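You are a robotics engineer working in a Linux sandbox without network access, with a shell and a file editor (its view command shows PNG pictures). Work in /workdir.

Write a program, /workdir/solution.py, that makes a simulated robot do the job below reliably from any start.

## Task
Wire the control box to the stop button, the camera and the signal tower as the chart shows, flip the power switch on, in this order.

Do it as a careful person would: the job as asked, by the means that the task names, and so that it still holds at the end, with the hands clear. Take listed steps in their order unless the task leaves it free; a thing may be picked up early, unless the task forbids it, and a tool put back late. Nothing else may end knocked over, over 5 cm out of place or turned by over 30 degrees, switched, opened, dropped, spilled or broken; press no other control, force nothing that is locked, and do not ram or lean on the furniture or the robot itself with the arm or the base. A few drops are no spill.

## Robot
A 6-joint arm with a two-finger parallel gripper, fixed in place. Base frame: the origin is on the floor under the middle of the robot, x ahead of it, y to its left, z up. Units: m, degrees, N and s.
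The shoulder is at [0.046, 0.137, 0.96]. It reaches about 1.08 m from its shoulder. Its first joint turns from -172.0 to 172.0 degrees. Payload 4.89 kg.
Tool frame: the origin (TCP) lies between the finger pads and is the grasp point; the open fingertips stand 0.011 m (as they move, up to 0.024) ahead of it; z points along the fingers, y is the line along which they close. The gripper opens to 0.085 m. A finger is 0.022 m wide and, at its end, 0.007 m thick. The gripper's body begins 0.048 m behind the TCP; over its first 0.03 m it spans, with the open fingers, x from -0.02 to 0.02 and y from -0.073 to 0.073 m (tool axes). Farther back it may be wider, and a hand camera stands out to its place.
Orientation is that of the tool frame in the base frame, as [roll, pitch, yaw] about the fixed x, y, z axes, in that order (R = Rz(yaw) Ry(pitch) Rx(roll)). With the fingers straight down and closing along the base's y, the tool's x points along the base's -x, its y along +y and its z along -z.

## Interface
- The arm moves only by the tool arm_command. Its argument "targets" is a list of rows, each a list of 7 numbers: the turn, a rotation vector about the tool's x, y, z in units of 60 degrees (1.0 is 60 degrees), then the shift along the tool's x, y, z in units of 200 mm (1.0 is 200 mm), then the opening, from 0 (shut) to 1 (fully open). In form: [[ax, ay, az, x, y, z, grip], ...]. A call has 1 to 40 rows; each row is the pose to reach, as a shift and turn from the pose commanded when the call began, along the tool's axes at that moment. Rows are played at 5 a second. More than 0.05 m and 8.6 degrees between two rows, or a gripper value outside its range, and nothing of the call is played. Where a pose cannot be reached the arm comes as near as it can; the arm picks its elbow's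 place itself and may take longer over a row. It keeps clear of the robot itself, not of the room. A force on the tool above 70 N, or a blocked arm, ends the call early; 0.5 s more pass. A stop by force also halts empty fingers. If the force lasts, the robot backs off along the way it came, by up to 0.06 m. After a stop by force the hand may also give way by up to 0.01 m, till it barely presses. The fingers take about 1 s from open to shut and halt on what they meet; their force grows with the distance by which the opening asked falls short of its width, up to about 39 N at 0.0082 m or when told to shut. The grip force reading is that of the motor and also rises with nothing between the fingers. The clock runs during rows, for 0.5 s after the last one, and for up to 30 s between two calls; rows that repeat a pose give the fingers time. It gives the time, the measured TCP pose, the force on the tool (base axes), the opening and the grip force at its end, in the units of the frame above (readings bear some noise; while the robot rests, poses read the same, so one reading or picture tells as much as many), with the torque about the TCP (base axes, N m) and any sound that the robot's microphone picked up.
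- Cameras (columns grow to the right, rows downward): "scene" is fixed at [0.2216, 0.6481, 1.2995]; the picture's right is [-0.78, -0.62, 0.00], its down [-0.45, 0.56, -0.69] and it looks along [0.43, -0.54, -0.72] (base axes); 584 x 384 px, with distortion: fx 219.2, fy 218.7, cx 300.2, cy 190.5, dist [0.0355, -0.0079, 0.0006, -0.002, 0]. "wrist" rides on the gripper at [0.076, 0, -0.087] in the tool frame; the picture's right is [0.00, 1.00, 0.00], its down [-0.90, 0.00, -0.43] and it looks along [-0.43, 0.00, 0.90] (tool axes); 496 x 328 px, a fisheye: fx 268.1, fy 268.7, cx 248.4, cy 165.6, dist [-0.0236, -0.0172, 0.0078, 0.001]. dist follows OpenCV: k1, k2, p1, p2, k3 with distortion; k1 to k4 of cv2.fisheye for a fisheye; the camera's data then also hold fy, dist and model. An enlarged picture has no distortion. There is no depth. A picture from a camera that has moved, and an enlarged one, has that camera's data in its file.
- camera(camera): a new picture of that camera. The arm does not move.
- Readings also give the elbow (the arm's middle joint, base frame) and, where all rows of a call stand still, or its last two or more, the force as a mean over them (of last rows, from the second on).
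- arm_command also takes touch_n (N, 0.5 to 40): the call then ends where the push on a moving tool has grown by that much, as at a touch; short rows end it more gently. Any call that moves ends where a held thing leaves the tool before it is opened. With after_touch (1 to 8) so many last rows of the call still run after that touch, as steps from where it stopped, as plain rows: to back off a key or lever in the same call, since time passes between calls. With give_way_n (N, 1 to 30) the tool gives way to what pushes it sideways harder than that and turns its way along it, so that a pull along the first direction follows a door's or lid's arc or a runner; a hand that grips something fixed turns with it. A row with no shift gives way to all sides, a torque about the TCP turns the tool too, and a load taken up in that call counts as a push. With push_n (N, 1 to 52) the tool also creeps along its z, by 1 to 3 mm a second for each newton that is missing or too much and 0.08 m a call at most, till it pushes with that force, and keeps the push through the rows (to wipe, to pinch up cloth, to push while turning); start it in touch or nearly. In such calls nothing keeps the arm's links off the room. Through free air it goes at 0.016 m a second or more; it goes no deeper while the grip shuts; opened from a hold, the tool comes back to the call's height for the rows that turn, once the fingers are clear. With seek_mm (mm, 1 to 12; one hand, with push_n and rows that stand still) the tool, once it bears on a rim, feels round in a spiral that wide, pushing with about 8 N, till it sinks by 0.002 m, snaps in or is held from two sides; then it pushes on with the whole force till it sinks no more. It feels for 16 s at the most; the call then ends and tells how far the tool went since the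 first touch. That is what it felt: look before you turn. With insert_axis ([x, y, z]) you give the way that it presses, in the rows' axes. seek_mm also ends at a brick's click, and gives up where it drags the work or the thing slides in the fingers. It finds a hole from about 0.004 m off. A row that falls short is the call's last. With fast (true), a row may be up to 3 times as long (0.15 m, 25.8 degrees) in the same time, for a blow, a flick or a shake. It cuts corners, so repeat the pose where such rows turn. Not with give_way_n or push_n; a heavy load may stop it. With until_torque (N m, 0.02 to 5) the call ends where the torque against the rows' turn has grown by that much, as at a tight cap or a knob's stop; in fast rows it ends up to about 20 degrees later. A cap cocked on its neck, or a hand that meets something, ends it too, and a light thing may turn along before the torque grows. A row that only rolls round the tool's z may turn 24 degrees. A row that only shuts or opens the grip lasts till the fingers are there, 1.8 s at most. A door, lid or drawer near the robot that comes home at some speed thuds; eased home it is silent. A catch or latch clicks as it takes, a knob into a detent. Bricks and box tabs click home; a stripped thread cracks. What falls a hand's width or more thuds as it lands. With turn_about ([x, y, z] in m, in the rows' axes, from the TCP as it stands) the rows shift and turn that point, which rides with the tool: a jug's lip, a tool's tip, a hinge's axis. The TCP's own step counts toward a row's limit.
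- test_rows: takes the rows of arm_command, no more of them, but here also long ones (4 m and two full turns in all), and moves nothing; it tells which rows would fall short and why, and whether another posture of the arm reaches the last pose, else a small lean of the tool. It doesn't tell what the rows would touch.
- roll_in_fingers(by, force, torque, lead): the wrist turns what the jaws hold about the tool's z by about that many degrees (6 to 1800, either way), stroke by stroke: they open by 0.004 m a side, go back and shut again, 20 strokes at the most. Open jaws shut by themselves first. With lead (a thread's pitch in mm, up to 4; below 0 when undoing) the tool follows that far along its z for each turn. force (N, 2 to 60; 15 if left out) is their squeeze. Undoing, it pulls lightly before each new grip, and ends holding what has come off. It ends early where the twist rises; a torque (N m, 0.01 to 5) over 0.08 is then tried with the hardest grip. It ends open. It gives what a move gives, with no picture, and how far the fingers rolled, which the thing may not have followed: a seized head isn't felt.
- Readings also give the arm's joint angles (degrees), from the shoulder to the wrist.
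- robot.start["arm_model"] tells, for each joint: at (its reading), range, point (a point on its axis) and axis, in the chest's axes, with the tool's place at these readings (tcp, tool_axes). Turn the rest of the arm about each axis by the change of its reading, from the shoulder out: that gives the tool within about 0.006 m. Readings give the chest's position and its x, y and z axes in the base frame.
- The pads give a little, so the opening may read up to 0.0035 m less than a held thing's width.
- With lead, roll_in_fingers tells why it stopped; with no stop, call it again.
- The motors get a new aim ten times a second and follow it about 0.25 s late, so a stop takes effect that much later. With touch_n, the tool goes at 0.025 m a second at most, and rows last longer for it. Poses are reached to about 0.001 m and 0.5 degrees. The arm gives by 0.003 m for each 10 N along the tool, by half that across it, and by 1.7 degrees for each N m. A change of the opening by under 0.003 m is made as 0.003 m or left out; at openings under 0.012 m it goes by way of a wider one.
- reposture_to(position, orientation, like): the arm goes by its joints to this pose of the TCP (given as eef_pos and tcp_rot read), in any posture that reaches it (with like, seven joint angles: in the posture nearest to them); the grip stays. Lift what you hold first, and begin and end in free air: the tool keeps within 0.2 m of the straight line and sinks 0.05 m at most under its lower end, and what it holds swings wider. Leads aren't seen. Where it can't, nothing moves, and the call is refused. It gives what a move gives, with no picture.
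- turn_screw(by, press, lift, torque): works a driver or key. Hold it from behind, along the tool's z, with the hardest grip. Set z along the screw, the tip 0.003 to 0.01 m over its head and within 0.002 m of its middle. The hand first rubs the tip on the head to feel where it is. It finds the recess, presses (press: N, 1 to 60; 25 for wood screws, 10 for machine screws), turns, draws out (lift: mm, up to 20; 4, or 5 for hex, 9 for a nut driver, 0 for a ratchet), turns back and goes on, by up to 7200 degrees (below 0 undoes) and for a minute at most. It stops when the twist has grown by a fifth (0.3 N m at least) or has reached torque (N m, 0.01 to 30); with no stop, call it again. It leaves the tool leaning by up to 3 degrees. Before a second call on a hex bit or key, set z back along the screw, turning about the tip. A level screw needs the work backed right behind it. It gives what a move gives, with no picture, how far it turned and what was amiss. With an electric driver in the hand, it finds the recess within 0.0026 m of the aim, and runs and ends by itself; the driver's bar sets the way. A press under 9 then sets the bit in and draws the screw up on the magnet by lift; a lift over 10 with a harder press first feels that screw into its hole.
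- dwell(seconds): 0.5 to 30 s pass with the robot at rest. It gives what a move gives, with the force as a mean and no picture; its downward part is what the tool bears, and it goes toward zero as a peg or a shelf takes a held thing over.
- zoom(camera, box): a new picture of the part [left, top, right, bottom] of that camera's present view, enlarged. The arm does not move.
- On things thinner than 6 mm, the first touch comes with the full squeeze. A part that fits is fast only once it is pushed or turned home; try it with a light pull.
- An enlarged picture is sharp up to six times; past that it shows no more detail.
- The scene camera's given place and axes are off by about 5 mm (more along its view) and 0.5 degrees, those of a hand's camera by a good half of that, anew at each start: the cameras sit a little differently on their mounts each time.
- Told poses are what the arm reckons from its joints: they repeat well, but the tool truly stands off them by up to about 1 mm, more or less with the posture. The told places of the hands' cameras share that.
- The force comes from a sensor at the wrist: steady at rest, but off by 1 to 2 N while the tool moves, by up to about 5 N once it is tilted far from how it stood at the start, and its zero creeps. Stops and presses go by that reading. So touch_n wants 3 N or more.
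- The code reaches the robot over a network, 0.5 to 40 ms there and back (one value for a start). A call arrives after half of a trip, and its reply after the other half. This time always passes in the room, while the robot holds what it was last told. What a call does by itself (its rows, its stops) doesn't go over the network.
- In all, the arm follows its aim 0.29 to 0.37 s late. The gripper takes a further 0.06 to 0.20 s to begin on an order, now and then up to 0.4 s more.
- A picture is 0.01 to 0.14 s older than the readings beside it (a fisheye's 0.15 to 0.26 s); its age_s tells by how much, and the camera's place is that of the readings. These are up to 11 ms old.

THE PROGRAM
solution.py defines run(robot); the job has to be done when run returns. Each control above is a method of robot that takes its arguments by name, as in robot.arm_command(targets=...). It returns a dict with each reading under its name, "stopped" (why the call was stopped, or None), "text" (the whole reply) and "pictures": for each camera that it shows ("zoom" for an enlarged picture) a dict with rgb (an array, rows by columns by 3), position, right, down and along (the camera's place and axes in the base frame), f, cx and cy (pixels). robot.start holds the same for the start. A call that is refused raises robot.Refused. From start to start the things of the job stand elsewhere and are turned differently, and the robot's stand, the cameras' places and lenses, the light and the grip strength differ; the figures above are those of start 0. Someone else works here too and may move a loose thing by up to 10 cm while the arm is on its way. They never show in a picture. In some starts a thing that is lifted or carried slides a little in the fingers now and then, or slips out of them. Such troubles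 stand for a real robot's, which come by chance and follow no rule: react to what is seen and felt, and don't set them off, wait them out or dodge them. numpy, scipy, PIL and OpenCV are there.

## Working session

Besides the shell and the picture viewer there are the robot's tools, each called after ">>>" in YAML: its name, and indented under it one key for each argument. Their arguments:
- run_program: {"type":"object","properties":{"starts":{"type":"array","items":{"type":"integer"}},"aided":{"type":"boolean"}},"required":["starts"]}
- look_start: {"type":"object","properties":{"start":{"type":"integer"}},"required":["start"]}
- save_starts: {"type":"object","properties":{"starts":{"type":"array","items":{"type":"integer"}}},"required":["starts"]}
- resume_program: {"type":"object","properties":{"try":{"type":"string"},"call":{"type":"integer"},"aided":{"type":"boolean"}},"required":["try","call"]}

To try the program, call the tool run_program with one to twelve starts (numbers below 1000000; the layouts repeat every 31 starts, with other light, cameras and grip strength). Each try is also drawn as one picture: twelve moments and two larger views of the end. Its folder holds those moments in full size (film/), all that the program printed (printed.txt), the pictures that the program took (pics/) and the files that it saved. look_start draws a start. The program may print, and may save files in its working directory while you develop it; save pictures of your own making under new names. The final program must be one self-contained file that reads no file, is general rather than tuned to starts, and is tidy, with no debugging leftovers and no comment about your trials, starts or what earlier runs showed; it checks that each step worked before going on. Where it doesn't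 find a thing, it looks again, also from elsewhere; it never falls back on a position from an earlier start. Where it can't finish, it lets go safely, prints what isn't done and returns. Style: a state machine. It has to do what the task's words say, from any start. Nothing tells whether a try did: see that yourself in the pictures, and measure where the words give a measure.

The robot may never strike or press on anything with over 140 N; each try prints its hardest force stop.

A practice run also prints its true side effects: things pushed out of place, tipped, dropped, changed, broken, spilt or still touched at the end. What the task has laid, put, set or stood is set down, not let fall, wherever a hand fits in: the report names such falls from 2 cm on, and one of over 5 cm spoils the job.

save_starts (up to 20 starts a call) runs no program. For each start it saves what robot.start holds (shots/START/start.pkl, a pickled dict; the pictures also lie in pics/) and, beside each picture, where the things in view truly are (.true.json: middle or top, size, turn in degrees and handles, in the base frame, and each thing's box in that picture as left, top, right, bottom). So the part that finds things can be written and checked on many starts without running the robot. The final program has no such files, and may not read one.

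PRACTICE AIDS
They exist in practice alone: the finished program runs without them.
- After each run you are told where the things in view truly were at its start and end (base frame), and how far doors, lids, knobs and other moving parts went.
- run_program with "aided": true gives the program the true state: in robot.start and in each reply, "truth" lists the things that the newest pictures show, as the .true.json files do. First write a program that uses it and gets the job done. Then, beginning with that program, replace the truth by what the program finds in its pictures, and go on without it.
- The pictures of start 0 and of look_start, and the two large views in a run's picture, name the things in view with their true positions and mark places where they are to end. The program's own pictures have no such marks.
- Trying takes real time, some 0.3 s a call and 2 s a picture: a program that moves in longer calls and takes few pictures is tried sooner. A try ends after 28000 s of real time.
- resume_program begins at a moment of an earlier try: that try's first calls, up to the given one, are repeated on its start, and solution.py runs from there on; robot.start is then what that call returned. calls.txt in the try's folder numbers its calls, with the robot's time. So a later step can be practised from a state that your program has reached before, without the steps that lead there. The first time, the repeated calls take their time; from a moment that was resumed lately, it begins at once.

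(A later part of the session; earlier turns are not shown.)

View /workdir/tmp/a.png

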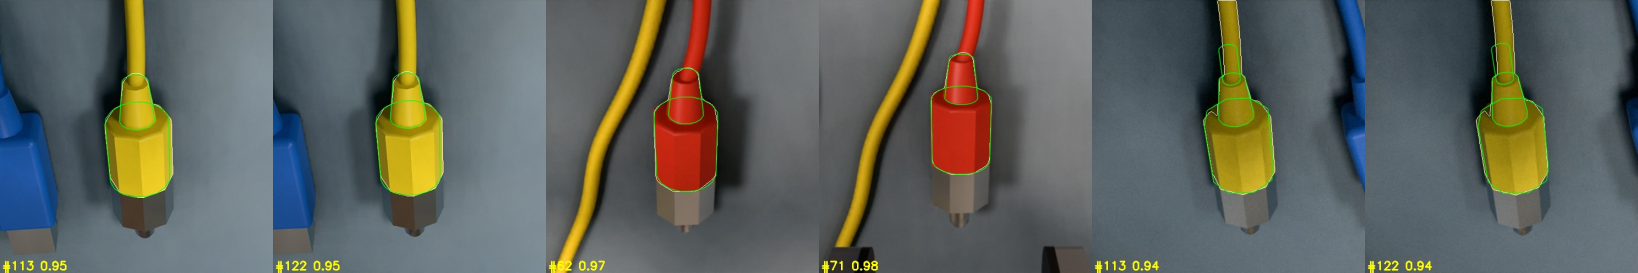

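```bash
cd /workdir && wc -l dev/p*.py dev/hook.py && cat dev/p1_base.py dev/p2_arm.py
```

```text
  240 dev/p1_base.py
  235 dev/p2_arm.py
   97 dev/p3_sockets.py
  260 dev/p4_leads.py
  150 dev/p5_plans.py
  512 dev/p6_job.py
   63 dev/hook.py
 1557 total
"""Wire the control box to the stop button, the camera and the signal tower, then switch it on.

The job is a state machine (class Job). Most places are given in the rig frame: its origin is on
the table, on the line of the devices' front faces, in front of the power switch; x runs along the
row of devices from the stop button to the tower, y points into the sockets and z up.
Lengths are in metres and angles in degrees.
"""
from collections import Counter, namedtuple
from dataclasses import dataclass, replace
from itertools import product

import cv2
import numpy as np
from scipy import ndimage
from scipy.optimize import least_squares
from scipy.spatial.transform import Rotation

X, Y, Z = np.eye(3)

# The chart: each lead with its two sockets, left to right, in the order of the job.
WIRING = {"red": ("OUT", "STOP"), "blue": ("CAM", "NET"), "yellow": ("LAMP", "IN")}

# The devices' build. The sockets are searched for around these places, and then measured.
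SOCKET_X = {"OUT": -0.265, "STOP": -0.140, "AUX": -0.090, "CAM": -0.040, "LAMP": 0.010,
            "NET": 0.140, "IN": 0.265}
SOCKET_Z = 0.040
ROCKER = np.array([0.0, 0.037, 0.079])
DEVICES = np.array([
    [[-0.300, 0.000, 0.0], [-0.230, 0.070, 0.072]],      # stop button
    [[-0.286, 0.014, 0.0], [-0.244, 0.056, 0.105]],      # its mushroom
    [[-0.175, 0.000, 0.0], [0.045, 0.075, 0.072]],       # control box
    [[-0.014, 0.028, 0.0], [0.014, 0.046, 0.083]],       # its rocker
    [[0.107, 0.000, 0.0], [0.173, 0.066, 0.072]],        # camera
    [[0.099, 0.018, 0.095], [0.181, 0.046, 0.123]],      # its head
    [[0.232, 0.000, 0.0], [0.298, 0.066, 0.072]],        # signal tower
    [[0.242, 0.010, 0.0], [0.288, 0.056, 0.187]],        # its lamps
])
TABS = np.array([[[x - 0.010, -0.020, 0.0], [x + 0.010, 0.0, 0.005]]
                 for x in (-0.265, -0.065, 0.140, 0.265)])


class Setback(Exception):
    """A step did not work out; the job goes on from a safe state."""


def unit(v):
    return v / np.linalg.norm(v, axis=-1, keepdims=True)


def wrap(angle):
    return (angle + 180.0) % 360.0 - 180.0


def level(heading):
    """The level unit vector with this heading."""
    return np.array([np.cos(np.radians(heading)), np.sin(np.radians(heading)), 0.0])


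def heading_of(v):
    return float(np.degrees(np.arctan2(v[1], v[0])))


def turn(heading=0.0, pitch=0.0, roll=0.0):
    """Axes of a thing whose x points along the heading, raised by pitch and rolled about itself."""
    return Rotation.from_euler("xyz", [roll, -pitch, heading], degrees=True).as_matrix()


def corners(box):
    return np.array(list(product(*np.transpose(box))))


@dataclass(frozen=True)
class Frame:
    """A level frame, given in the base frame."""
    origin: np.ndarray
    yaw: float

    @property
    def axes(self):
        return turn(self.yaw)

    def to_base(self, points):
        return np.asarray(points) @ self.axes.T + self.origin

    def from_base(self, points):
        return (np.asarray(points) - self.origin) @ self.axes


BASE = Frame(np.zeros(3), 0.0)


# ---------------------------------------------------------------------------------- pictures

class View:
    """A picture with its camera, placed in some frame."""

    def __init__(self, picture, frame=BASE, mount=np.zeros(6)):
        """mount: shift and rotation vector, in the camera's axes, that correct its told pose."""
        self.picture = picture
        self.rgb = np.ascontiguousarray(picture["rgb"])
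        told = np.column_stack([picture["right"], picture["down"], picture["along"]])
        self.position = frame.from_base(picture["position"] + told @ mount[:3])
        self.axes = frame.axes.T @ told @ Rotation.from_rotvec(mount[3:]).as_matrix()
        self.focal = np.array([picture["f"], picture.get("fy", picture["f"])])
        self.centre = np.array([picture["cx"], picture["cy"]])
        self.dist = np.asarray(picture.get("dist", np.zeros(5)), float)
        self.fisheye = picture.get("model") == "fisheye"

    def project(self, points):
        """Pixels of points (any shape that ends in 3); far outside for points behind the camera."""
        x, y, z = np.moveaxis((np.asarray(points) - self.position) @ self.axes, -1, 0)
        if self.fisheye:
            radius = np.maximum(np.hypot(x, y), 1e-9)
            angle = np.minimum(np.arctan2(radius, z), 1.5)
            scale = angle * np.polyval([*self.dist[3::-1], 1.0], angle ** 2) / radius
            u, v = x * scale, y * scale
        else:
            k1, k2, p1, p2, k3 = self.dist
            u, v = x / np.maximum(z, 1e-6), y / np.maximum(z, 1e-6)
            r2 = np.minimum(u * u + v * v, 4.0)
            scale = 1 + k1 * r2 + k2 * r2 ** 2 + k3 * r2 ** 3
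            u, v = (u * scale + 2 * p1 * u * v + p2 * (r2 + 2 * u * u),
                    v * scale + 2 * p2 * u * v + p1 * (r2 + 2 * v * v))
        return np.clip(np.stack([u, v], -1) * self.focal + self.centre, -1e4, 1e4)

    def grain(self, point):
        """The size of a pixel at a point."""
        return np.linalg.norm(point - self.position) / self.focal[0]

    def rays(self, pixels):
        flat = ((np.asarray(pixels, float) - self.centre) / self.focal).reshape(1, -1, 2)
        undistort = cv2.fisheye.undistortPoints if self.fisheye else cv2.undistortPoints
        flat = undistort(flat, np.eye(3), self.dist).reshape(-1, 2)
        return unit(np.column_stack([flat, np.ones(len(flat))]) @ self.axes.T)

    def shows(self, points, margin=2):
        pixels = self.project(points)
        size = np.array(self.rgb.shape[1::-1])
        return np.all((pixels >= margin) & (pixels < size - 1 - margin), axis=-1)

    def sample(self, points, image=None):
        """The picture, or an image of its size, read at a grid (rows, columns, 3) of points."""
        pixels = self.project(points).astype(np.float32)
        image = self.rgb if image is None else image
        return cv2.remap(image.astype(np.float32), pixels[..., 0], pixels[..., 1], cv2.INTER_LINEAR)

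    def shadow(self, solids, grow=0):
        """Mask of the pixels covered by convex solids, each given by its corners."""
        mask = np.zeros(self.rgb.shape[:2], np.uint8)
        for solid in solids:
            middles = (solid[:, None] + solid[None]).reshape(-1, 3) / 2
            cv2.fillConvexPoly(mask, cv2.convexHull(np.int32(self.project(middles).round())), 1)
        return cv2.dilate(mask, np.ones((2 * grow + 1,) * 2, np.uint8)) > 0


def plane(origin, across, up, xs, ys):
    """A grid of points: one column for each of xs, one row for each of ys."""
    return origin + np.asarray(xs)[None, :, None] * across + np.asarray(ys)[:, None, None] * up


# ------------------------------------------------------------------------------ finding the rig

RIG_MARKS = [("red", (-0.265, 0.035, 0.097)), ("yellow", (-0.265, 0.030, 0.042)),
             ("green", (0.000, 0.037, 0.078)), ("green", (0.265, 0.033, 0.117)),
             ("yellow", (0.265, 0.033, 0.142)), ("red", (0.265, 0.033, 0.168))]
RIG_FACES = ([("yellow", (x, y, z)) for x in (-0.288, -0.242) for y, z in ((0.0, 0.03), (0.01, 0.07))]
             + [("pale", (x, 0.02, 0.07)) for x in (-0.16, -0.12, -0.08, -0.04, 0.03)]
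             + [("dark", (x, 0.01, 0.05)) for x in (0.12, 0.14, 0.16)]
             + [("pale", (x, 0.005, 0.065)) for x in (0.242, 0.288)])


def paint_masks(rgb):
    """Where the picture shows each of the devices' paints."""
    hue, saturation, value = np.moveaxis(cv2.cvtColor(rgb, cv2.COLOR_RGB2HSV).astype(int), -1, 0)
    bright = np.percentile(value, 97)
    vivid = (saturation > 125) & (value > 0.25 * bright)
    return {"red": vivid & ((hue < 8) | (hue > 172)),
            "yellow": vivid & (hue > 13) & (hue < 35),
            "green": (saturation > 80) & (value > 0.18 * bright) & (hue > 48) & (hue < 84),
            "pale": (saturation < 85) & (value > 0.5 * bright),
            "dark": value < 0.36 * bright}


def blob_centres(mask, most=40):
    _, _, stats, centres = cv2.connectedComponentsWithStats(mask.astype(np.uint8), connectivity=4)
    area, extent = stats[1:, 4], stats[1:, 2:4].max(axis=1)
    compact = np.flatnonzero((area >= 3) & (area > 0.2 * extent ** 2))
    return centres[1:][compact[np.argsort(-area[compact])][:most]]


def frames_through(view, ray_a, mark_a, ray_b, mark_b):
    """The level frames that put two marks on their two rays."""
    if max(ray_a[2], ray_b[2]) > -0.08:
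        return
    slope_a, slope_b = ray_a / -ray_a[2], ray_b / -ray_b[2]
    spread, offset = (slope_b - slope_a)[:2], (slope_a * mark_a[2] - slope_b * mark_b[2])[:2]
    gap = (mark_b - mark_a)[:2]
    for height in np.roots([spread @ spread, 2 * spread @ offset, offset @ offset - gap @ gap]):
        if np.isreal(height) and 0.2 < height.real < 1.2:
            yaw = heading_of(spread * height.real + offset) - heading_of(gap)
            place = view.position + slope_a * (height.real - mark_a[2])
            yield Frame(place - turn(yaw) @ mark_a, yaw)


def find_rig(picture):
    """The rig frame from the coloured parts of the devices, or None if they are not in view."""
    view = View(picture)
    masks = paint_masks(view.rgb)
    blobs = {paint: blob_centres(masks[paint]) for paint in ("red", "yellow", "green")}
    if not all(len(found) for found in blobs.values()):
        return None
    rays = {paint: view.rays(found) for paint, found in blobs.items()}
    near = {paint: ndimage.binary_dilation(mask) for paint, mask in masks.items()}
    probes = RIG_MARKS + RIG_FACES
    places = np.array([place for _, place in probes])

    def agreement(frame):
        points = frame.to_base(places)
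        if not 0.4 < frame.origin[2] < 1.1 or np.linalg.norm(frame.origin[:2]) > 1.4:
            return 0.0
        hits = [shown and near[paint][v, u] for (paint, _), shown, (u, v)
                in zip(probes, view.shows(points), view.project(points).round().astype(int))]
        return (np.mean(hits[:len(RIG_MARKS)]) + np.mean(hits[len(RIG_MARKS):])) / 2

    guesses = [frame for a, b in ((0, 3), (0, 2), (1, 3), (1, 5))
               for ray_a, ray_b in product(rays[probes[a][0]], rays[probes[b][0]])
               for frame in frames_through(view, ray_a, places[a], ray_b, places[b])]
    best = max(guesses, key=agreement, default=None)
    if best is None or agreement(best) < 0.72:
        return None

    def misses(state):
        pixels = view.project(Frame(state[:3], state[3]).to_base(places[:len(RIG_MARKS)]))
        nearest = [blobs[paint][np.argmin(np.linalg.norm(blobs[paint] - pixel, axis=1))]
                   for (paint, _), pixel in zip(RIG_MARKS, pixels)]
        return np.ravel(pixels - nearest)

    state = least_squares(misses, [*best.origin, best.yaw], loss="cauchy", f_scale=1.5,
                          x_scale=[0.01, 0.01, 0.01, 1.0]).x
    return Frame(state[:3], wrap(state[3]))


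# ------------------------------------------------------------------------------------ the arm
# The hand's axes: x ahead (away from its camera), y the closing line, z back along the fingers.

TOOL_TO_HAND = np.diag([-1.0, 1.0, -1.0])
FULL_OPENING = 0.085
FINGER_REACH = 0.0244
FINGER_HALF_WIDTH = 0.011
CAMERA_PLACE = np.array([-0.076, 0.0, 0.087])
CAMERA_LINE = unit(np.array([0.43, 0.0, -0.90]))


class OutOfReach(Setback):
    pass


@dataclass(frozen=True)
class Pose:
    """The TCP's place and the hand's attitude: tilt swings the fingers ahead, lean to the left."""
    position: np.ndarray
    heading: float
    tilt: float = 0.0
    lean: float = 0.0

    @property
    def axes(self):
        return turn(self.heading, 0.0, self.lean) @ turn(0.0, self.tilt)

    @classmethod
    def from_axes(cls, position, axes):
        heading, lean, dip = Rotation.from_matrix(axes).as_euler("ZXY", degrees=True)
        return cls(position, heading, -dip, lean)

    @classmethod
    def putting(cls, hand_point, at, heading, tilt=0.0, lean=0.0):
        """The pose that brings a point given in the hand's axes to a place."""
        pose = cls(np.asarray(at, float), heading, tilt, lean)
        return pose.shifted(-pose.axes @ hand_point)

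    @classmethod
    def looking(cls, at, distance, heading, tilt):
        return cls.putting(CAMERA_PLACE + distance * CAMERA_LINE, at, heading, tilt)

    @property
    def lowest(self):
        """The height of the lowest edge of the shut fingertips."""
        return self.place([(x, 0.0, -FINGER_REACH) for x in (-FINGER_HALF_WIDTH, FINGER_HALF_WIDTH)])[:, 2].min()

    def shifted(self, by):
        return replace(self, position=self.position + by)

    def raised_to(self, height):
        return self.shifted(Z * max(0.0, height - self.position[2]))

    def place(self, hand_points):
        return np.asarray(hand_points) @ self.axes.T + self.position

    def towards(self, other, share):
        """The pose part of the way to another; headings are taken as they are, unwrapped."""
        return Pose(*(a + (b - a) * share for a, b in zip(vars(self).values(), vars(other).values())))


HAND = Pose(np.zeros(3), 0.0)


def finger_outline(opening, side):
    """Convex solids, in the hand's axes, that hold one finger and its links."""
    inner = opening / 2
    tip = -FINGER_REACH + 0.013 * (opening / FULL_OPENING) ** 2.5
    stations = [(0.011, inner, inner + 0.008, tip), (0.012, inner, inner + 0.016, tip + 0.020),
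                (0.016, inner, inner + 0.020, tip + 0.036), (0.020, 0.0, inner + 0.033, tip + 0.050),
                (0.020, 0.0, 0.062 + 0.13 * opening, 0.070), (0.020, 0.0, 0.055, 0.095)]
    rings = [np.array([(x, side * y, z) for x in (-half, half) for y in (near, far)])
             for half, near, far, z in stations]
    return [np.vstack(pair) for pair in zip(rings, rings[1:])]


def hand_balls(opening):
    """Centres (hand's axes) and radii of balls that trace the hand and its camera."""
    edges = [solid[:4] + (solid[4:] - solid[:4]) * share for side in (-1, 1)
             for solid in finger_outline(opening, side) for share in (0.0, 0.33, 0.67)]
    balls = [(*point, 0.0) for point in np.vstack(edges)]
    balls += [(0.0, 0.0, z, 0.040) for z in (0.112, 0.14, 0.17, 0.20)] + [(0.0, 0.0, 0.24, 0.055)]
    balls += [(-0.080, y, 0.096, 0.025) for y in (-0.01, 0.01)] + [(-0.055, 0.0, 0.125, 0.02)]
    balls = np.array(balls)
    return balls[:, :3], balls[:, 3]


def clearance(pose, opening, boxes):
    """The least gap between the hand and boxes that lie square to the frame."""
    centres, radii = hand_balls(opening)
    points = pose.place(centres)[:, None]
    outside = np.maximum(boxes[:, 0] - points, points - boxes[:, 1])
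    gaps = np.linalg.norm(np.maximum(outside, 0), axis=2) + np.minimum(outside.max(axis=2), 0)
    return float((gaps - radii[:, None]).min())


class Arm:
    """Moves the hand through poses given in self.frame, and keeps track of what was commanded."""

    def __init__(self, robot):
        self.robot = robot
        self.frame = BASE
        self.reply = robot.start
        self.sounds = []
        self.opening = min(robot.start["gripper_width"], FULL_OPENING)
        self.commanded = self.reading()
        model = robot.start["arm_model"]
        points, axes = np.array(model["point"]), np.array(model["axis"])
        self.shoulder = np.array([*points[0, :2], points[1, 2]]) + robot.start["chest position"]
        self.arm_length = sum(np.linalg.norm(np.cross(points[a] - points[b], axes[1]))
                              for a, b in ((3, 1), (4, 3)))
        self.wrist_link = abs((points[6] - points[5]) @ axes[5])
        self.wrist_offset = (points[6] - points[0]) @ axes[1]
        self.wrist_to_tcp = abs((model["tcp"] - points[5]) @ axes[6])

    def reading(self):
        axes = Rotation.from_euler("xyz", self.reply["tcp_rot"], degrees=True).as_matrix()
        return np.array(self.reply["eef_pos"]), axes @ TOOL_TO_HAND

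    def in_frame(self, position, axes):
        return Pose.from_axes(self.frame.from_base(position), self.frame.axes.T @ axes)

    @property
    def pose(self):
        return self.in_frame(*self.commanded)

    @property
    def measured(self):
        return self.in_frame(*self.reading())

    @property
    def force(self):
        return np.array(self.reply.get("mean force", self.reply["wrist_force"])) @ self.frame.axes

    @property
    def width(self):
        return self.reply["gripper_width"]

    def heard(self, sound):
        return any(sound in heard for heard in self.sounds)

    def posture(self, pose):
        """The first joint's angle, the last one's, and how much farther the arm could stretch."""
        ahead, _, up = (self.frame.axes @ pose.axes).T
        wrist = self.frame.to_base(pose.position) + up * self.wrist_to_tcp - self.shoulder
        radius = max(np.hypot(*wrist[:2]), 0.2)
        swing = heading_of(wrist) - np.degrees(np.arcsin(self.wrist_offset / radius))
        sideways = level(swing + 90.0)
        outward = unit(np.cross(sideways, up))
        stretch = np.linalg.norm(wrist - self.wrist_link * outward - self.wrist_offset * sideways)
        roll = np.degrees(np.arctan2(np.cross(ahead, outward) @ up, ahead @ outward))
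        return swing, roll, self.arm_length - stretch if stretch > 0.17 else 0.0

    def reaches(self, pose, spare=0.010):
        _, roll, left = self.posture(pose)
        return abs(roll) < 171.0 and left > spare

    def way(self, waypoints, step):
        """The poses of the rows through the waypoints; the hand turns as its last joint allows."""
        poses = [self.pose]
        for goal in waypoints:
            here = poses[-1]
            (swing_a, roll_a, _), (swing_b, roll_b, _) = self.posture(here), self.posture(goal)
            rough = here.heading + wrap(swing_b - swing_a) - (roll_b - roll_a)
            goal = replace(goal, heading=rough + wrap(goal.heading - rough))
            angle = (np.hypot(goal.heading - here.heading, goal.tilt - here.tilt)
                     + abs(goal.lean - here.lean))
            length = np.linalg.norm(goal.position - here.position)
            count = int(max(1, np.ceil(length / step), np.ceil(angle / min(7.5, 500 * step))))
            poses += [here.towards(goal, (k + 1) / count) for k in range(count)]
        return poses[1:]

    def move(self, *waypoints, opening=None, step=0.04, rest=0, touch=None):
        """Goes through the waypoints, then rests for some rows. Tells whether a touch ended it."""
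        if opening is not None:
            self.opening = float(np.clip(opening, 0.0, FULL_OPENING))
        poses = self.way(waypoints or [self.pose], step)
        poses += poses[-1:] * rest
        while poses:
            first = self.pose
            turned = np.cumsum(np.abs(wrap(np.diff([pose.heading for pose in [first] + poses]))))
            count = min(40, np.searchsorted(turned, 140.0))
            if self.play(poses[:count], touch):
                return True
            poses = poses[count:]
        return False

    def play(self, poses, touch):
        """One call of arm_command."""
        start, start_axes = self.commanded
        tool = start_axes @ TOOL_TO_HAND
        goals = [(self.frame.to_base(pose.position), self.frame.axes @ pose.axes) for pose in poses]
        rows = [[*Rotation.from_matrix(tool.T @ axes @ TOOL_TO_HAND).as_rotvec(degrees=True) / 60.0,
                 *tool.T @ (position - start) / 0.2, self.opening / FULL_OPENING]
                for position, axes in goals]
        options = {"touch_n": touch} if touch else {}
        self.reply = self.robot.arm_command(targets=np.array(rows).tolist(), **options)
        self.sounds.append(str(self.reply.get("heard", "")))
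        stop = self.reply["stopped"] or ""
        if "as much as was asked" in stop:
            self.commanded = self.nearest_on([self.commanded] + goals)
            return True
        if stop or "out of reach" in self.reply["text"]:
            self.commanded = self.reading()
            raise Setback(stop) if stop else OutOfReach("a pose was out of reach")
        self.commanded = goals[-1]
        return False

    def nearest_on(self, goals):
        """The pose on the line through the goals that is nearest to the measured one."""
        position, axes = self.reading()
        best = (np.inf, position, axes)
        for (a, a_axes), (b, b_axes) in zip(goals, goals[1:]):
            share = np.clip((position - a) @ (b - a) / max((b - a) @ (b - a), 1e-12), 0.0, 1.0)
            between = a_axes @ Rotation.from_rotvec(
                Rotation.from_matrix(a_axes.T @ b_axes).as_rotvec() * share).as_matrix()
            miss = (np.linalg.norm(a + (b - a) * share - position)
                    + 0.05 * np.linalg.norm(between - axes))
            if miss < best[0]:
                best = (miss, a + (b - a) * share, between)
        return best[1:]

    def go(self, *waypoints, **options):
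        """A move through free air that ends at rest, and is checked against the readings."""
        self.move(*waypoints, rest=2, **options)
        (aim, aim_axes), (position, axes) = self.commanded, self.reading()
        if np.linalg.norm(aim - position) > 0.0025 or np.linalg.norm(aim_axes - axes) > 0.025:
            goal = self.pose
            self.commanded = position, axes
            self.move(goal, rest=2, step=0.01)

    def set_opening(self, opening):
        self.move(opening=opening, rest=3)
```

```bash
cd /workdir && cat dev/p3_sockets.py
```

```text
# ---------------------------------------------------------------------------------- sockets

FACE_GRAIN = 0.00025
MOUNT_SPREAD = np.array([0.003, 0.003, 0.005, 0.005, 0.005, 0.005])
Sighting = namedtuple("Sighting", "socket picture pixel")


def socket_pattern(socket, blur):
    """How a socket looks on its face: a dark hole, or on the black camera a bright rim."""
    x, z = np.meshgrid(*(np.arange(-n, n + 1) * FACE_GRAIN for n in (40, 30)))
    if socket in WIRING["blue"]:
        outside = np.maximum(abs(x) - 0.0062, abs(z) - 0.0043)
    else:
        outside = np.hypot(x, z) - 0.0032
    pattern = (outside > 0) & (outside < 0.0009) if socket == "NET" else outside > 0
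    return cv2.GaussianBlur(pattern.astype(np.float32), (0, 0), blur / FACE_GRAIN)


def peak_of(scores):
    """The row, column (both finer than a cell) and height of the peak, or None at the border."""
    row, column = np.unravel_index(np.argmax(scores), scores.shape)
    if not (0 < row < scores.shape[0] - 1 and 0 < column < scores.shape[1] - 1):
        return None
    fine = [(c - a) / (2 * (2 * b - a - c) + 1e-12) for a, b, c
            in (scores[row - 1:row + 2, column], scores[row, column - 1:column + 2])]
    return row + fine[0], column + fine[1], scores[row, column]


def sight_socket(view, socket, near, span):
    """Where on the face the view shows this socket, within span of a guess; else None."""
    ray = near - view.position
    if not view.shows(near, 12) or unit(ray)[1] < 0.45 or np.linalg.norm(ray) > 0.36:
        return None
    cells = int(span / FACE_GRAIN)
    grid = plane(near, X, Z, *(np.arange(-n - cells, n + cells + 1) * FACE_GRAIN for n in (40, 30)))
    blur = max(0.0003, 0.7 * np.linalg.norm(ray) / view.focal[0])
    face = cv2.GaussianBlur(view.sample(grid)[..., 1], (0, 0), 1.0)
    peak = peak_of(cv2.matchTemplate(face, socket_pattern(socket, blur), cv2.TM_CCOEFF_NORMED))
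    if peak is None or peak[2] < (0.55 if socket == "NET" else 0.8):
        return None
    return near + ((peak[1] - cells) * X + (peak[0] - cells) * Z) * FACE_GRAIN


class Survey:
    """Fits the rig frame, the sockets and the hand camera's mount to pictures of the sockets."""

    def __init__(self, rough):
        self.rough = self.frame = rough
        self.mount = np.zeros(6)
        self.sockets = {name: np.array([x, 0.0, SOCKET_Z]) for name, x in SOCKET_X.items()}
        self.built = np.array(list(self.sockets.values()))
        self.pictures, self.sightings = [], []
        self.table_height = None

    def view(self, picture):
        return View(picture, self.frame, self.mount)

    def sight(self, span):
        self.sightings = []
        for picture, (name, near) in product(self.pictures, self.sockets.items()):
            view = self.view(picture)
            place = sight_socket(view, name, near, span)
            if place is not None:
                self.sightings.append(Sighting(name, picture, view.project(place)))

    def add(self, picture):
        self.pictures.append(picture)
        for span in (0.016, 0.004):
            self.sight(span)
            self.fit()

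    def fit(self):
        names = list(self.sockets)

        def misses(state):
            frame, mount, sockets = Frame(state[:3], state[3]), state[4:10], state[10:].reshape(-1, 3)
            views = {id(picture): View(picture, frame, mount) for picture in self.pictures}
            seen = [(views[id(s.picture)].project(sockets[names.index(s.socket)]) - s.pixel) / 0.4
                    for s in self.sightings]
            felt = 0.0 if self.table_height is None else (state[2] - self.table_height) / 0.0004
            return np.hstack([*seen, felt, (state[:3] - self.rough.origin) / 0.03,
                              (state[3] - self.rough.yaw) / 3.0, mount / MOUNT_SPREAD,
                              np.ravel((sockets - self.built) / [0.003, 0.0005, 0.0005])])

        start = np.hstack([self.frame.origin, self.frame.yaw, self.mount, *self.sockets.values()])
        scale = np.full(len(start), 0.001)
        scale[3] = 0.1
        state = least_squares(misses, start, x_scale=scale, loss="soft_l1", f_scale=2.0,
                              max_nfev=25).x
        self.frame, self.mount = Frame(state[:3], state[3]), state[4:10]
        self.sockets = dict(zip(names, state[10:].reshape(-1, 3)))

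    def seldom_seen(self):
        counted = [sighting.socket for sighting in self.sightings]
        return [name for name in self.sockets if counted.count(name) < 2]
```

```bash
cd /workdir && cat dev/p4_leads.py
```

```text
# ------------------------------------------------------------------------------------ plugs
# A plug's axes: x towards its tip, z up; the origin is where the fingers take it.

TAIL, BODY_REAR, BODY_FRONT = -0.0215, -0.0115, 0.0185
CORD_RADIUS = 0.002


def ring(x, radius, count=16):
    angles = (np.arange(count) + 0.5) * 2 * np.pi / count
    return np.column_stack([np.full(count, x), radius * np.cos(angles), radius * np.sin(angles)])


@dataclass(frozen=True)
class PlugKind:
    width: float
    height: float
    pin: float
    round_pin: bool
    painted: np.ndarray

    @property
    def solids(self):
        """The coloured parts: body and boot."""
        return [self.painted, np.vstack([ring(BODY_REAR, 0.0042), ring(TAIL - 0.0004, 0.0030)])]


BARREL_PLUG = PlugKind(0.0148, 0.0148, 0.009, True, np.vstack(
    [ring(BODY_REAR, 0.0072), ring(BODY_REAR + 0.0006, 0.0077), ring(0.0065, 0.0077)]))
FLAT_PLUG = PlugKind(0.016, 0.013, 0.013, False, np.vstack(
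    [corners(np.array([[BODY_REAR, -0.008, -0.0065], [BODY_FRONT, 0.008, 0.0065]])
             + np.outer([1, -1], 1 - axis) * 0.0008) for axis in np.eye(3)]))

LeadKind = namedtuple("LeadKind", "plug cord_length hue saturation")
LEADS = {"red": LeadKind(BARREL_PLUG, 0.310, 2.0, 0.85),
         "blue": LeadKind(FLAT_PLUG, 0.362, 218.0, 0.62),
         "yellow": LeadKind(BARREL_PLUG, 0.420, 44.0, 0.85)}


@dataclass(frozen=True)
class Plug:
    colour: str
    position: np.ndarray
    axes: np.ndarray

    @classmethod
    def lying(cls, colour, place, heading, roll=0.0):
        kind = LEADS[colour].plug
        height = (kind.width if roll else kind.height) / 2
        return cls(colour, np.array([*place[:2], height]), turn(heading, 0.0, roll))

    @classmethod
    def seated(cls, colour, socket):
        return cls(colour, socket - BODY_FRONT * Y, turn(90.0))

    @property
    def kind(self):
        return LEADS[self.colour].plug

    @property
    def heading(self):
        return heading_of(self.axes[:, 0])

    @property
    def pitch(self):
        return float(np.degrees(np.arcsin(self.axes[2, 0])))

    @property
    def tip(self):
        return self.place(X * (BODY_FRONT + self.kind.pin))

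    @property
    def box(self):
        """The box, square to the frame, that holds the plug."""
        half = self.kind.width / 2
        points = self.place(corners([[TAIL, -half, -half], [BODY_FRONT, half, half]]))
        return np.array([points.min(axis=0), points.max(axis=0)])

    @property
    def footprint(self):
        """Points all over the plug, its metal parts too."""
        half = self.kind.width / 2
        body = plane(0.0, X, Y, np.linspace(BODY_REAR, BODY_FRONT, 7), (-half, 0.0, half))
        return np.vstack([self.place(body.reshape(-1, 3)), self.tip])

    def place(self, points):
        return np.asarray(points) @ self.axes.T + self.position

    def nudged(self, change):
        """The plug shifted and turned (rotation vector, degrees) in its own axes."""
        turned = Rotation.from_rotvec(change[3:], degrees=True).as_matrix()
        return Plug(self.colour, self.place(change[:3]), self.axes @ turned)

    def carried(self, before, after):
        """Where the plug is once the hand that holds it has gone from one pose to another."""
        turned = after.axes @ before.axes.T
        return Plug(self.colour, after.position + turned @ (self.position - before.position),
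                    turned @ self.axes)


def lead_tints(rgb, neutral):
    """How fully each pixel shows each lead's colour; neutral is the colour of the table top."""
    balanced = cv2.GaussianBlur(rgb.astype(np.float32), (0, 0), 0.6) * np.float32(neutral.mean() / neutral)
    hue = cv2.cvtColor(balanced, cv2.COLOR_RGB2HSV)[..., 0]
    saturation = np.ptp(balanced, axis=2) / (balanced.max(axis=2) + 10.0)
    return {colour: (saturation / lead.saturation) ** 1.5 * (abs(wrap(hue - lead.hue)) < 21.0)
            for colour, lead in LEADS.items()}


def beyond_outline(pixels, solid_pixels):
    """How far pixels lie outside the convex hull of others; below zero inside it."""
    hull = cv2.convexHull(np.float32(solid_pixels), returnPoints=False).ravel()
    edges = solid_pixels[np.roll(hull, -1)] - solid_pixels[hull]
    normals = unit(edges[:, ::-1] * [1, -1] + 1e-12)
    return (pixels @ normals.T - np.sum(solid_pixels[hull] * normals, axis=1)).max(axis=1)


PlugFit = namedtuple("PlugFit", "plug overlap")


def plug_mask(view, tint, guess):
    """The pixels of a plug's colour, glossy ones too, without cords and other thin things."""
    tint, value = cv2.GaussianBlur(tint, (0, 0), 1.0), cv2.blur(view.rgb, (3, 3)).max(axis=2)
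    own = (tint > 0.5) & view.shadow([guess.place(corners([[-0.022, -0.016, 0.0], [0.022, 0.016, 0.0]]))])
    if not own.any():
        return own
    full = np.percentile(tint[own], 80)
    bright = value > 0.9 * np.median(value[own & (tint >= full)])
    mask = ndimage.binary_fill_holes(tint > np.where(bright, 0.22, 0.6) * full)
    radius = (CORD_RADIUS + 0.00055) / view.grain(guess.place(TAIL * X))
    return ndimage.distance_transform_edt(ndimage.distance_transform_edt(mask) <= radius) <= radius


def fit_plug(view, tints, guess, spread, pads=()):
    """Fits a plug's outline to its colour in a picture, within about spread of a guess.

    pads: the solids that hold the plug; they mirror its colour, so the outline there is left out.
    """
    grain, solids = view.grain(guess.position), guess.kind.solids
    mask = plug_mask(view, tints[guess.colour], guess)
    unsure = view.shadow(pads, grow=int(0.002 / grain))
    foreign = ndimage.binary_opening(
        sum(tint > 0.6 for colour, tint in tints.items() if colour != guess.colour) > 0, iterations=2)
    edge = (ndimage.binary_erosion(mask, border_value=1) ^ mask) & ~unsure
    beside_foreign = edge & ndimage.binary_dilation(foreign, iterations=4)
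    if not pads and beside_foreign.sum() < 0.25 * edge.sum():
        edge &= ~beside_foreign
    pixels = np.argwhere(edge)[::2, ::-1].astype(float)

    def gaps(change, among):
        plug = guess.nudged(change * spread)
        beyond = [beyond_outline(among, view.project(plug.place(solid))) for solid in solids]
        return grain * (0.5 + np.min(beyond, axis=0))

    def misses(change, among, tolerance):
        return np.hstack([np.sqrt(40.0 / len(among)) * np.arctan(gaps(change, among) / tolerance), change])

    change = np.zeros(6)
    for reach, tolerance in ((0.012, 0.002), (0.004, 0.001), (0.002, 0.0005)):
        near = pixels[gaps(change, pixels) < reach]
        if len(near) < 20:
            return PlugFit(guess, 0.0)
        change = least_squares(misses, change, args=(near, tolerance), method="lm", max_nfev=140).x
    plug = guess.nudged(change * spread)
    outline = view.shadow([plug.place(solid) for solid in solids])
    judged = ndimage.binary_dilation(outline, iterations=int(0.003 / grain)) & ~foreign & ~unsure
    fit_plug.mask = mask  # dev
    return PlugFit(plug, (mask & outline & judged).sum() / max(1, ((mask | outline) & judged).sum()))


# ---------------------------------------------------------------------------- the table top

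TABLE = np.array([[-0.372, -0.294], [0.462, 0.080]])
MAP_GRAIN = 0.002
CORD_STEP = 0.005
MAP_POINTS = plane(Z * 0.005, X, Y, *(np.arange(low, high, MAP_GRAIN) for low, high in TABLE.T))


def plug_scores(paint, kind, heading):
    """High where a map shows a plug's body with this heading: a cord behind it and none ahead."""
    cells = np.arange(-24, 25) * MAP_GRAIN
    along, across, _ = np.moveaxis(plane(0.0, X, Y, cells, cells) @ turn(heading), -1, 0)
    front = kind.painted[:, 0].max()
    body = (along > BODY_REAR) & (along < front)

    def weighed(*parts):
        weights = sum(weight * part / part.sum() for weight, part in parts)
        return cv2.filter2D(np.float32(paint), -1, np.float32(weights), borderType=cv2.BORDER_CONSTANT)

    sides = [weighed((1.0, body & (abs(across - middle) < 0.0022))) for middle in (-0.0045, 0.0045)]
    return np.minimum(*sides) + weighed(
        (0.4, (along > TAIL - 0.014) & (along < BODY_REAR - 0.003) & (abs(across) < 0.0022)),
        (-0.4, body & (abs(abs(across) - 0.013) < 0.003)),
        (-0.4, (along > front + 0.003) & (along < front + 0.024) & (abs(across) < 0.006)))


class TableMap:
    """What an overview shows of the leads: their loose plugs, and where their cords run."""

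    def __init__(self, view, neutral, seated):
        """seated: for each socket, the plug that was put into it."""
        self.view = view
        self.tints = tints = lead_tints(view.rgb, neutral)
        self.seated = {socket: plug for socket, plug in seated.items()
                       if tints[plug.colour][view.shadow([plug.place(plug.kind.painted)])].mean() > 0.25}
        hidden = view.shadow([corners(box) for box in (*DEVICES, TABS[0])], grow=1)
        hidden |= view.shadow([corners(plug.box) for plug in self.seated.values()], grow=3)
        seen = view.shows(MAP_POINTS) & (view.sample(MAP_POINTS, hidden) < 0.5)
        self.paint = {colour: np.clip((view.sample(MAP_POINTS, tint) - 0.13) / 0.5, 0.0, 1.0) * seen
                      for colour, tint in tints.items()}
        self.plugs = {colour: self.find_plugs(colour) for colour in LEADS}

    def open_sockets(self, colour):
        return [socket for socket in WIRING[colour] if socket not in self.seated]

    def tint_at(self, colour, points):
        return self.view.sample(points[None], self.tints[colour])[0]

    def shade(self, colour, points):
        cells = (np.asarray(points)[..., :2] - TABLE[0]) / MAP_GRAIN
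        return ndimage.map_coordinates(self.paint[colour], [cells[..., 1], cells[..., 0]], order=1)

    def find_plugs(self, colour):
        """The lead's loose plugs, from left to right."""
        plugs, wanted = [], len(self.open_sockets(colour))
        if not wanted:
            return plugs
        headings = np.arange(0.0, 360.0, 10.0)
        scores = np.array([plug_scores(self.paint[colour], LEADS[colour].plug, heading)
                           for heading in headings])
        while len(plugs) < wanted and scores.max() > 0.7:
            index, *cell = np.unravel_index(np.argmax(scores), scores.shape)
            place = MAP_POINTS[tuple(cell)]
            ways = [Plug.lying(colour, place, headings[index] + half_turn) for half_turn in (0.0, 180.0)]
            lengths = [min(len(self.cord_from(way)), 12) for way in ways]
            log('   plug?', colour, np.round(place[:2], 3), headings[index], round(float(scores.max()), 2), lengths)  # dev
            if min(lengths) < 12:
                plugs.append(ways[np.argmax(lengths)])
            scores[:, np.linalg.norm(MAP_POINTS - place, axis=2) < 0.035] = 0.0
        return sorted(plugs, key=lambda plug: plug.position[0])

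    def cord_from(self, plug):
        """Points along the cord, from the plug's tail on, as far as it can be followed."""
        points, heading, lost = [plug.place(TAIL * X)], plug.heading + 180.0, 0
        bends = np.arange(-36.0, 37.0, 3.0)
        while len(points) * CORD_STEP < LEADS[plug.colour].cord_length and lost * CORD_STEP < 0.04:
            ways = np.array([level(heading + bend) for bend in bends])
            ahead = ways[:, None] * np.linspace(0.003, 0.014 + lost * CORD_STEP, 8)[:, None]
            scores = self.shade(plug.colour, points[-1] + ahead).mean(axis=1) - 0.1 * (bends / 36.0) ** 2
            heading += bends[np.argmax(scores)]
            points.append(points[-1] + CORD_STEP * level(heading))
            lost = 0 if self.shade(plug.colour, points[-1:])[0] > 0.2 else lost + 1
        return np.array(points[:len(points) - lost]) * [1, 1, 0] + CORD_RADIUS * Z

    def covered_by(self, colour):
        """The places on the table that a lead covers, also where it runs under another."""
        return np.vstack([MAP_POINTS[self.paint[colour] > 0.5],
                          *(plug.footprint for plug in self.plugs[colour]),
                          *(self.cord_from(plug) for plug in self.plugs[colour])])
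```

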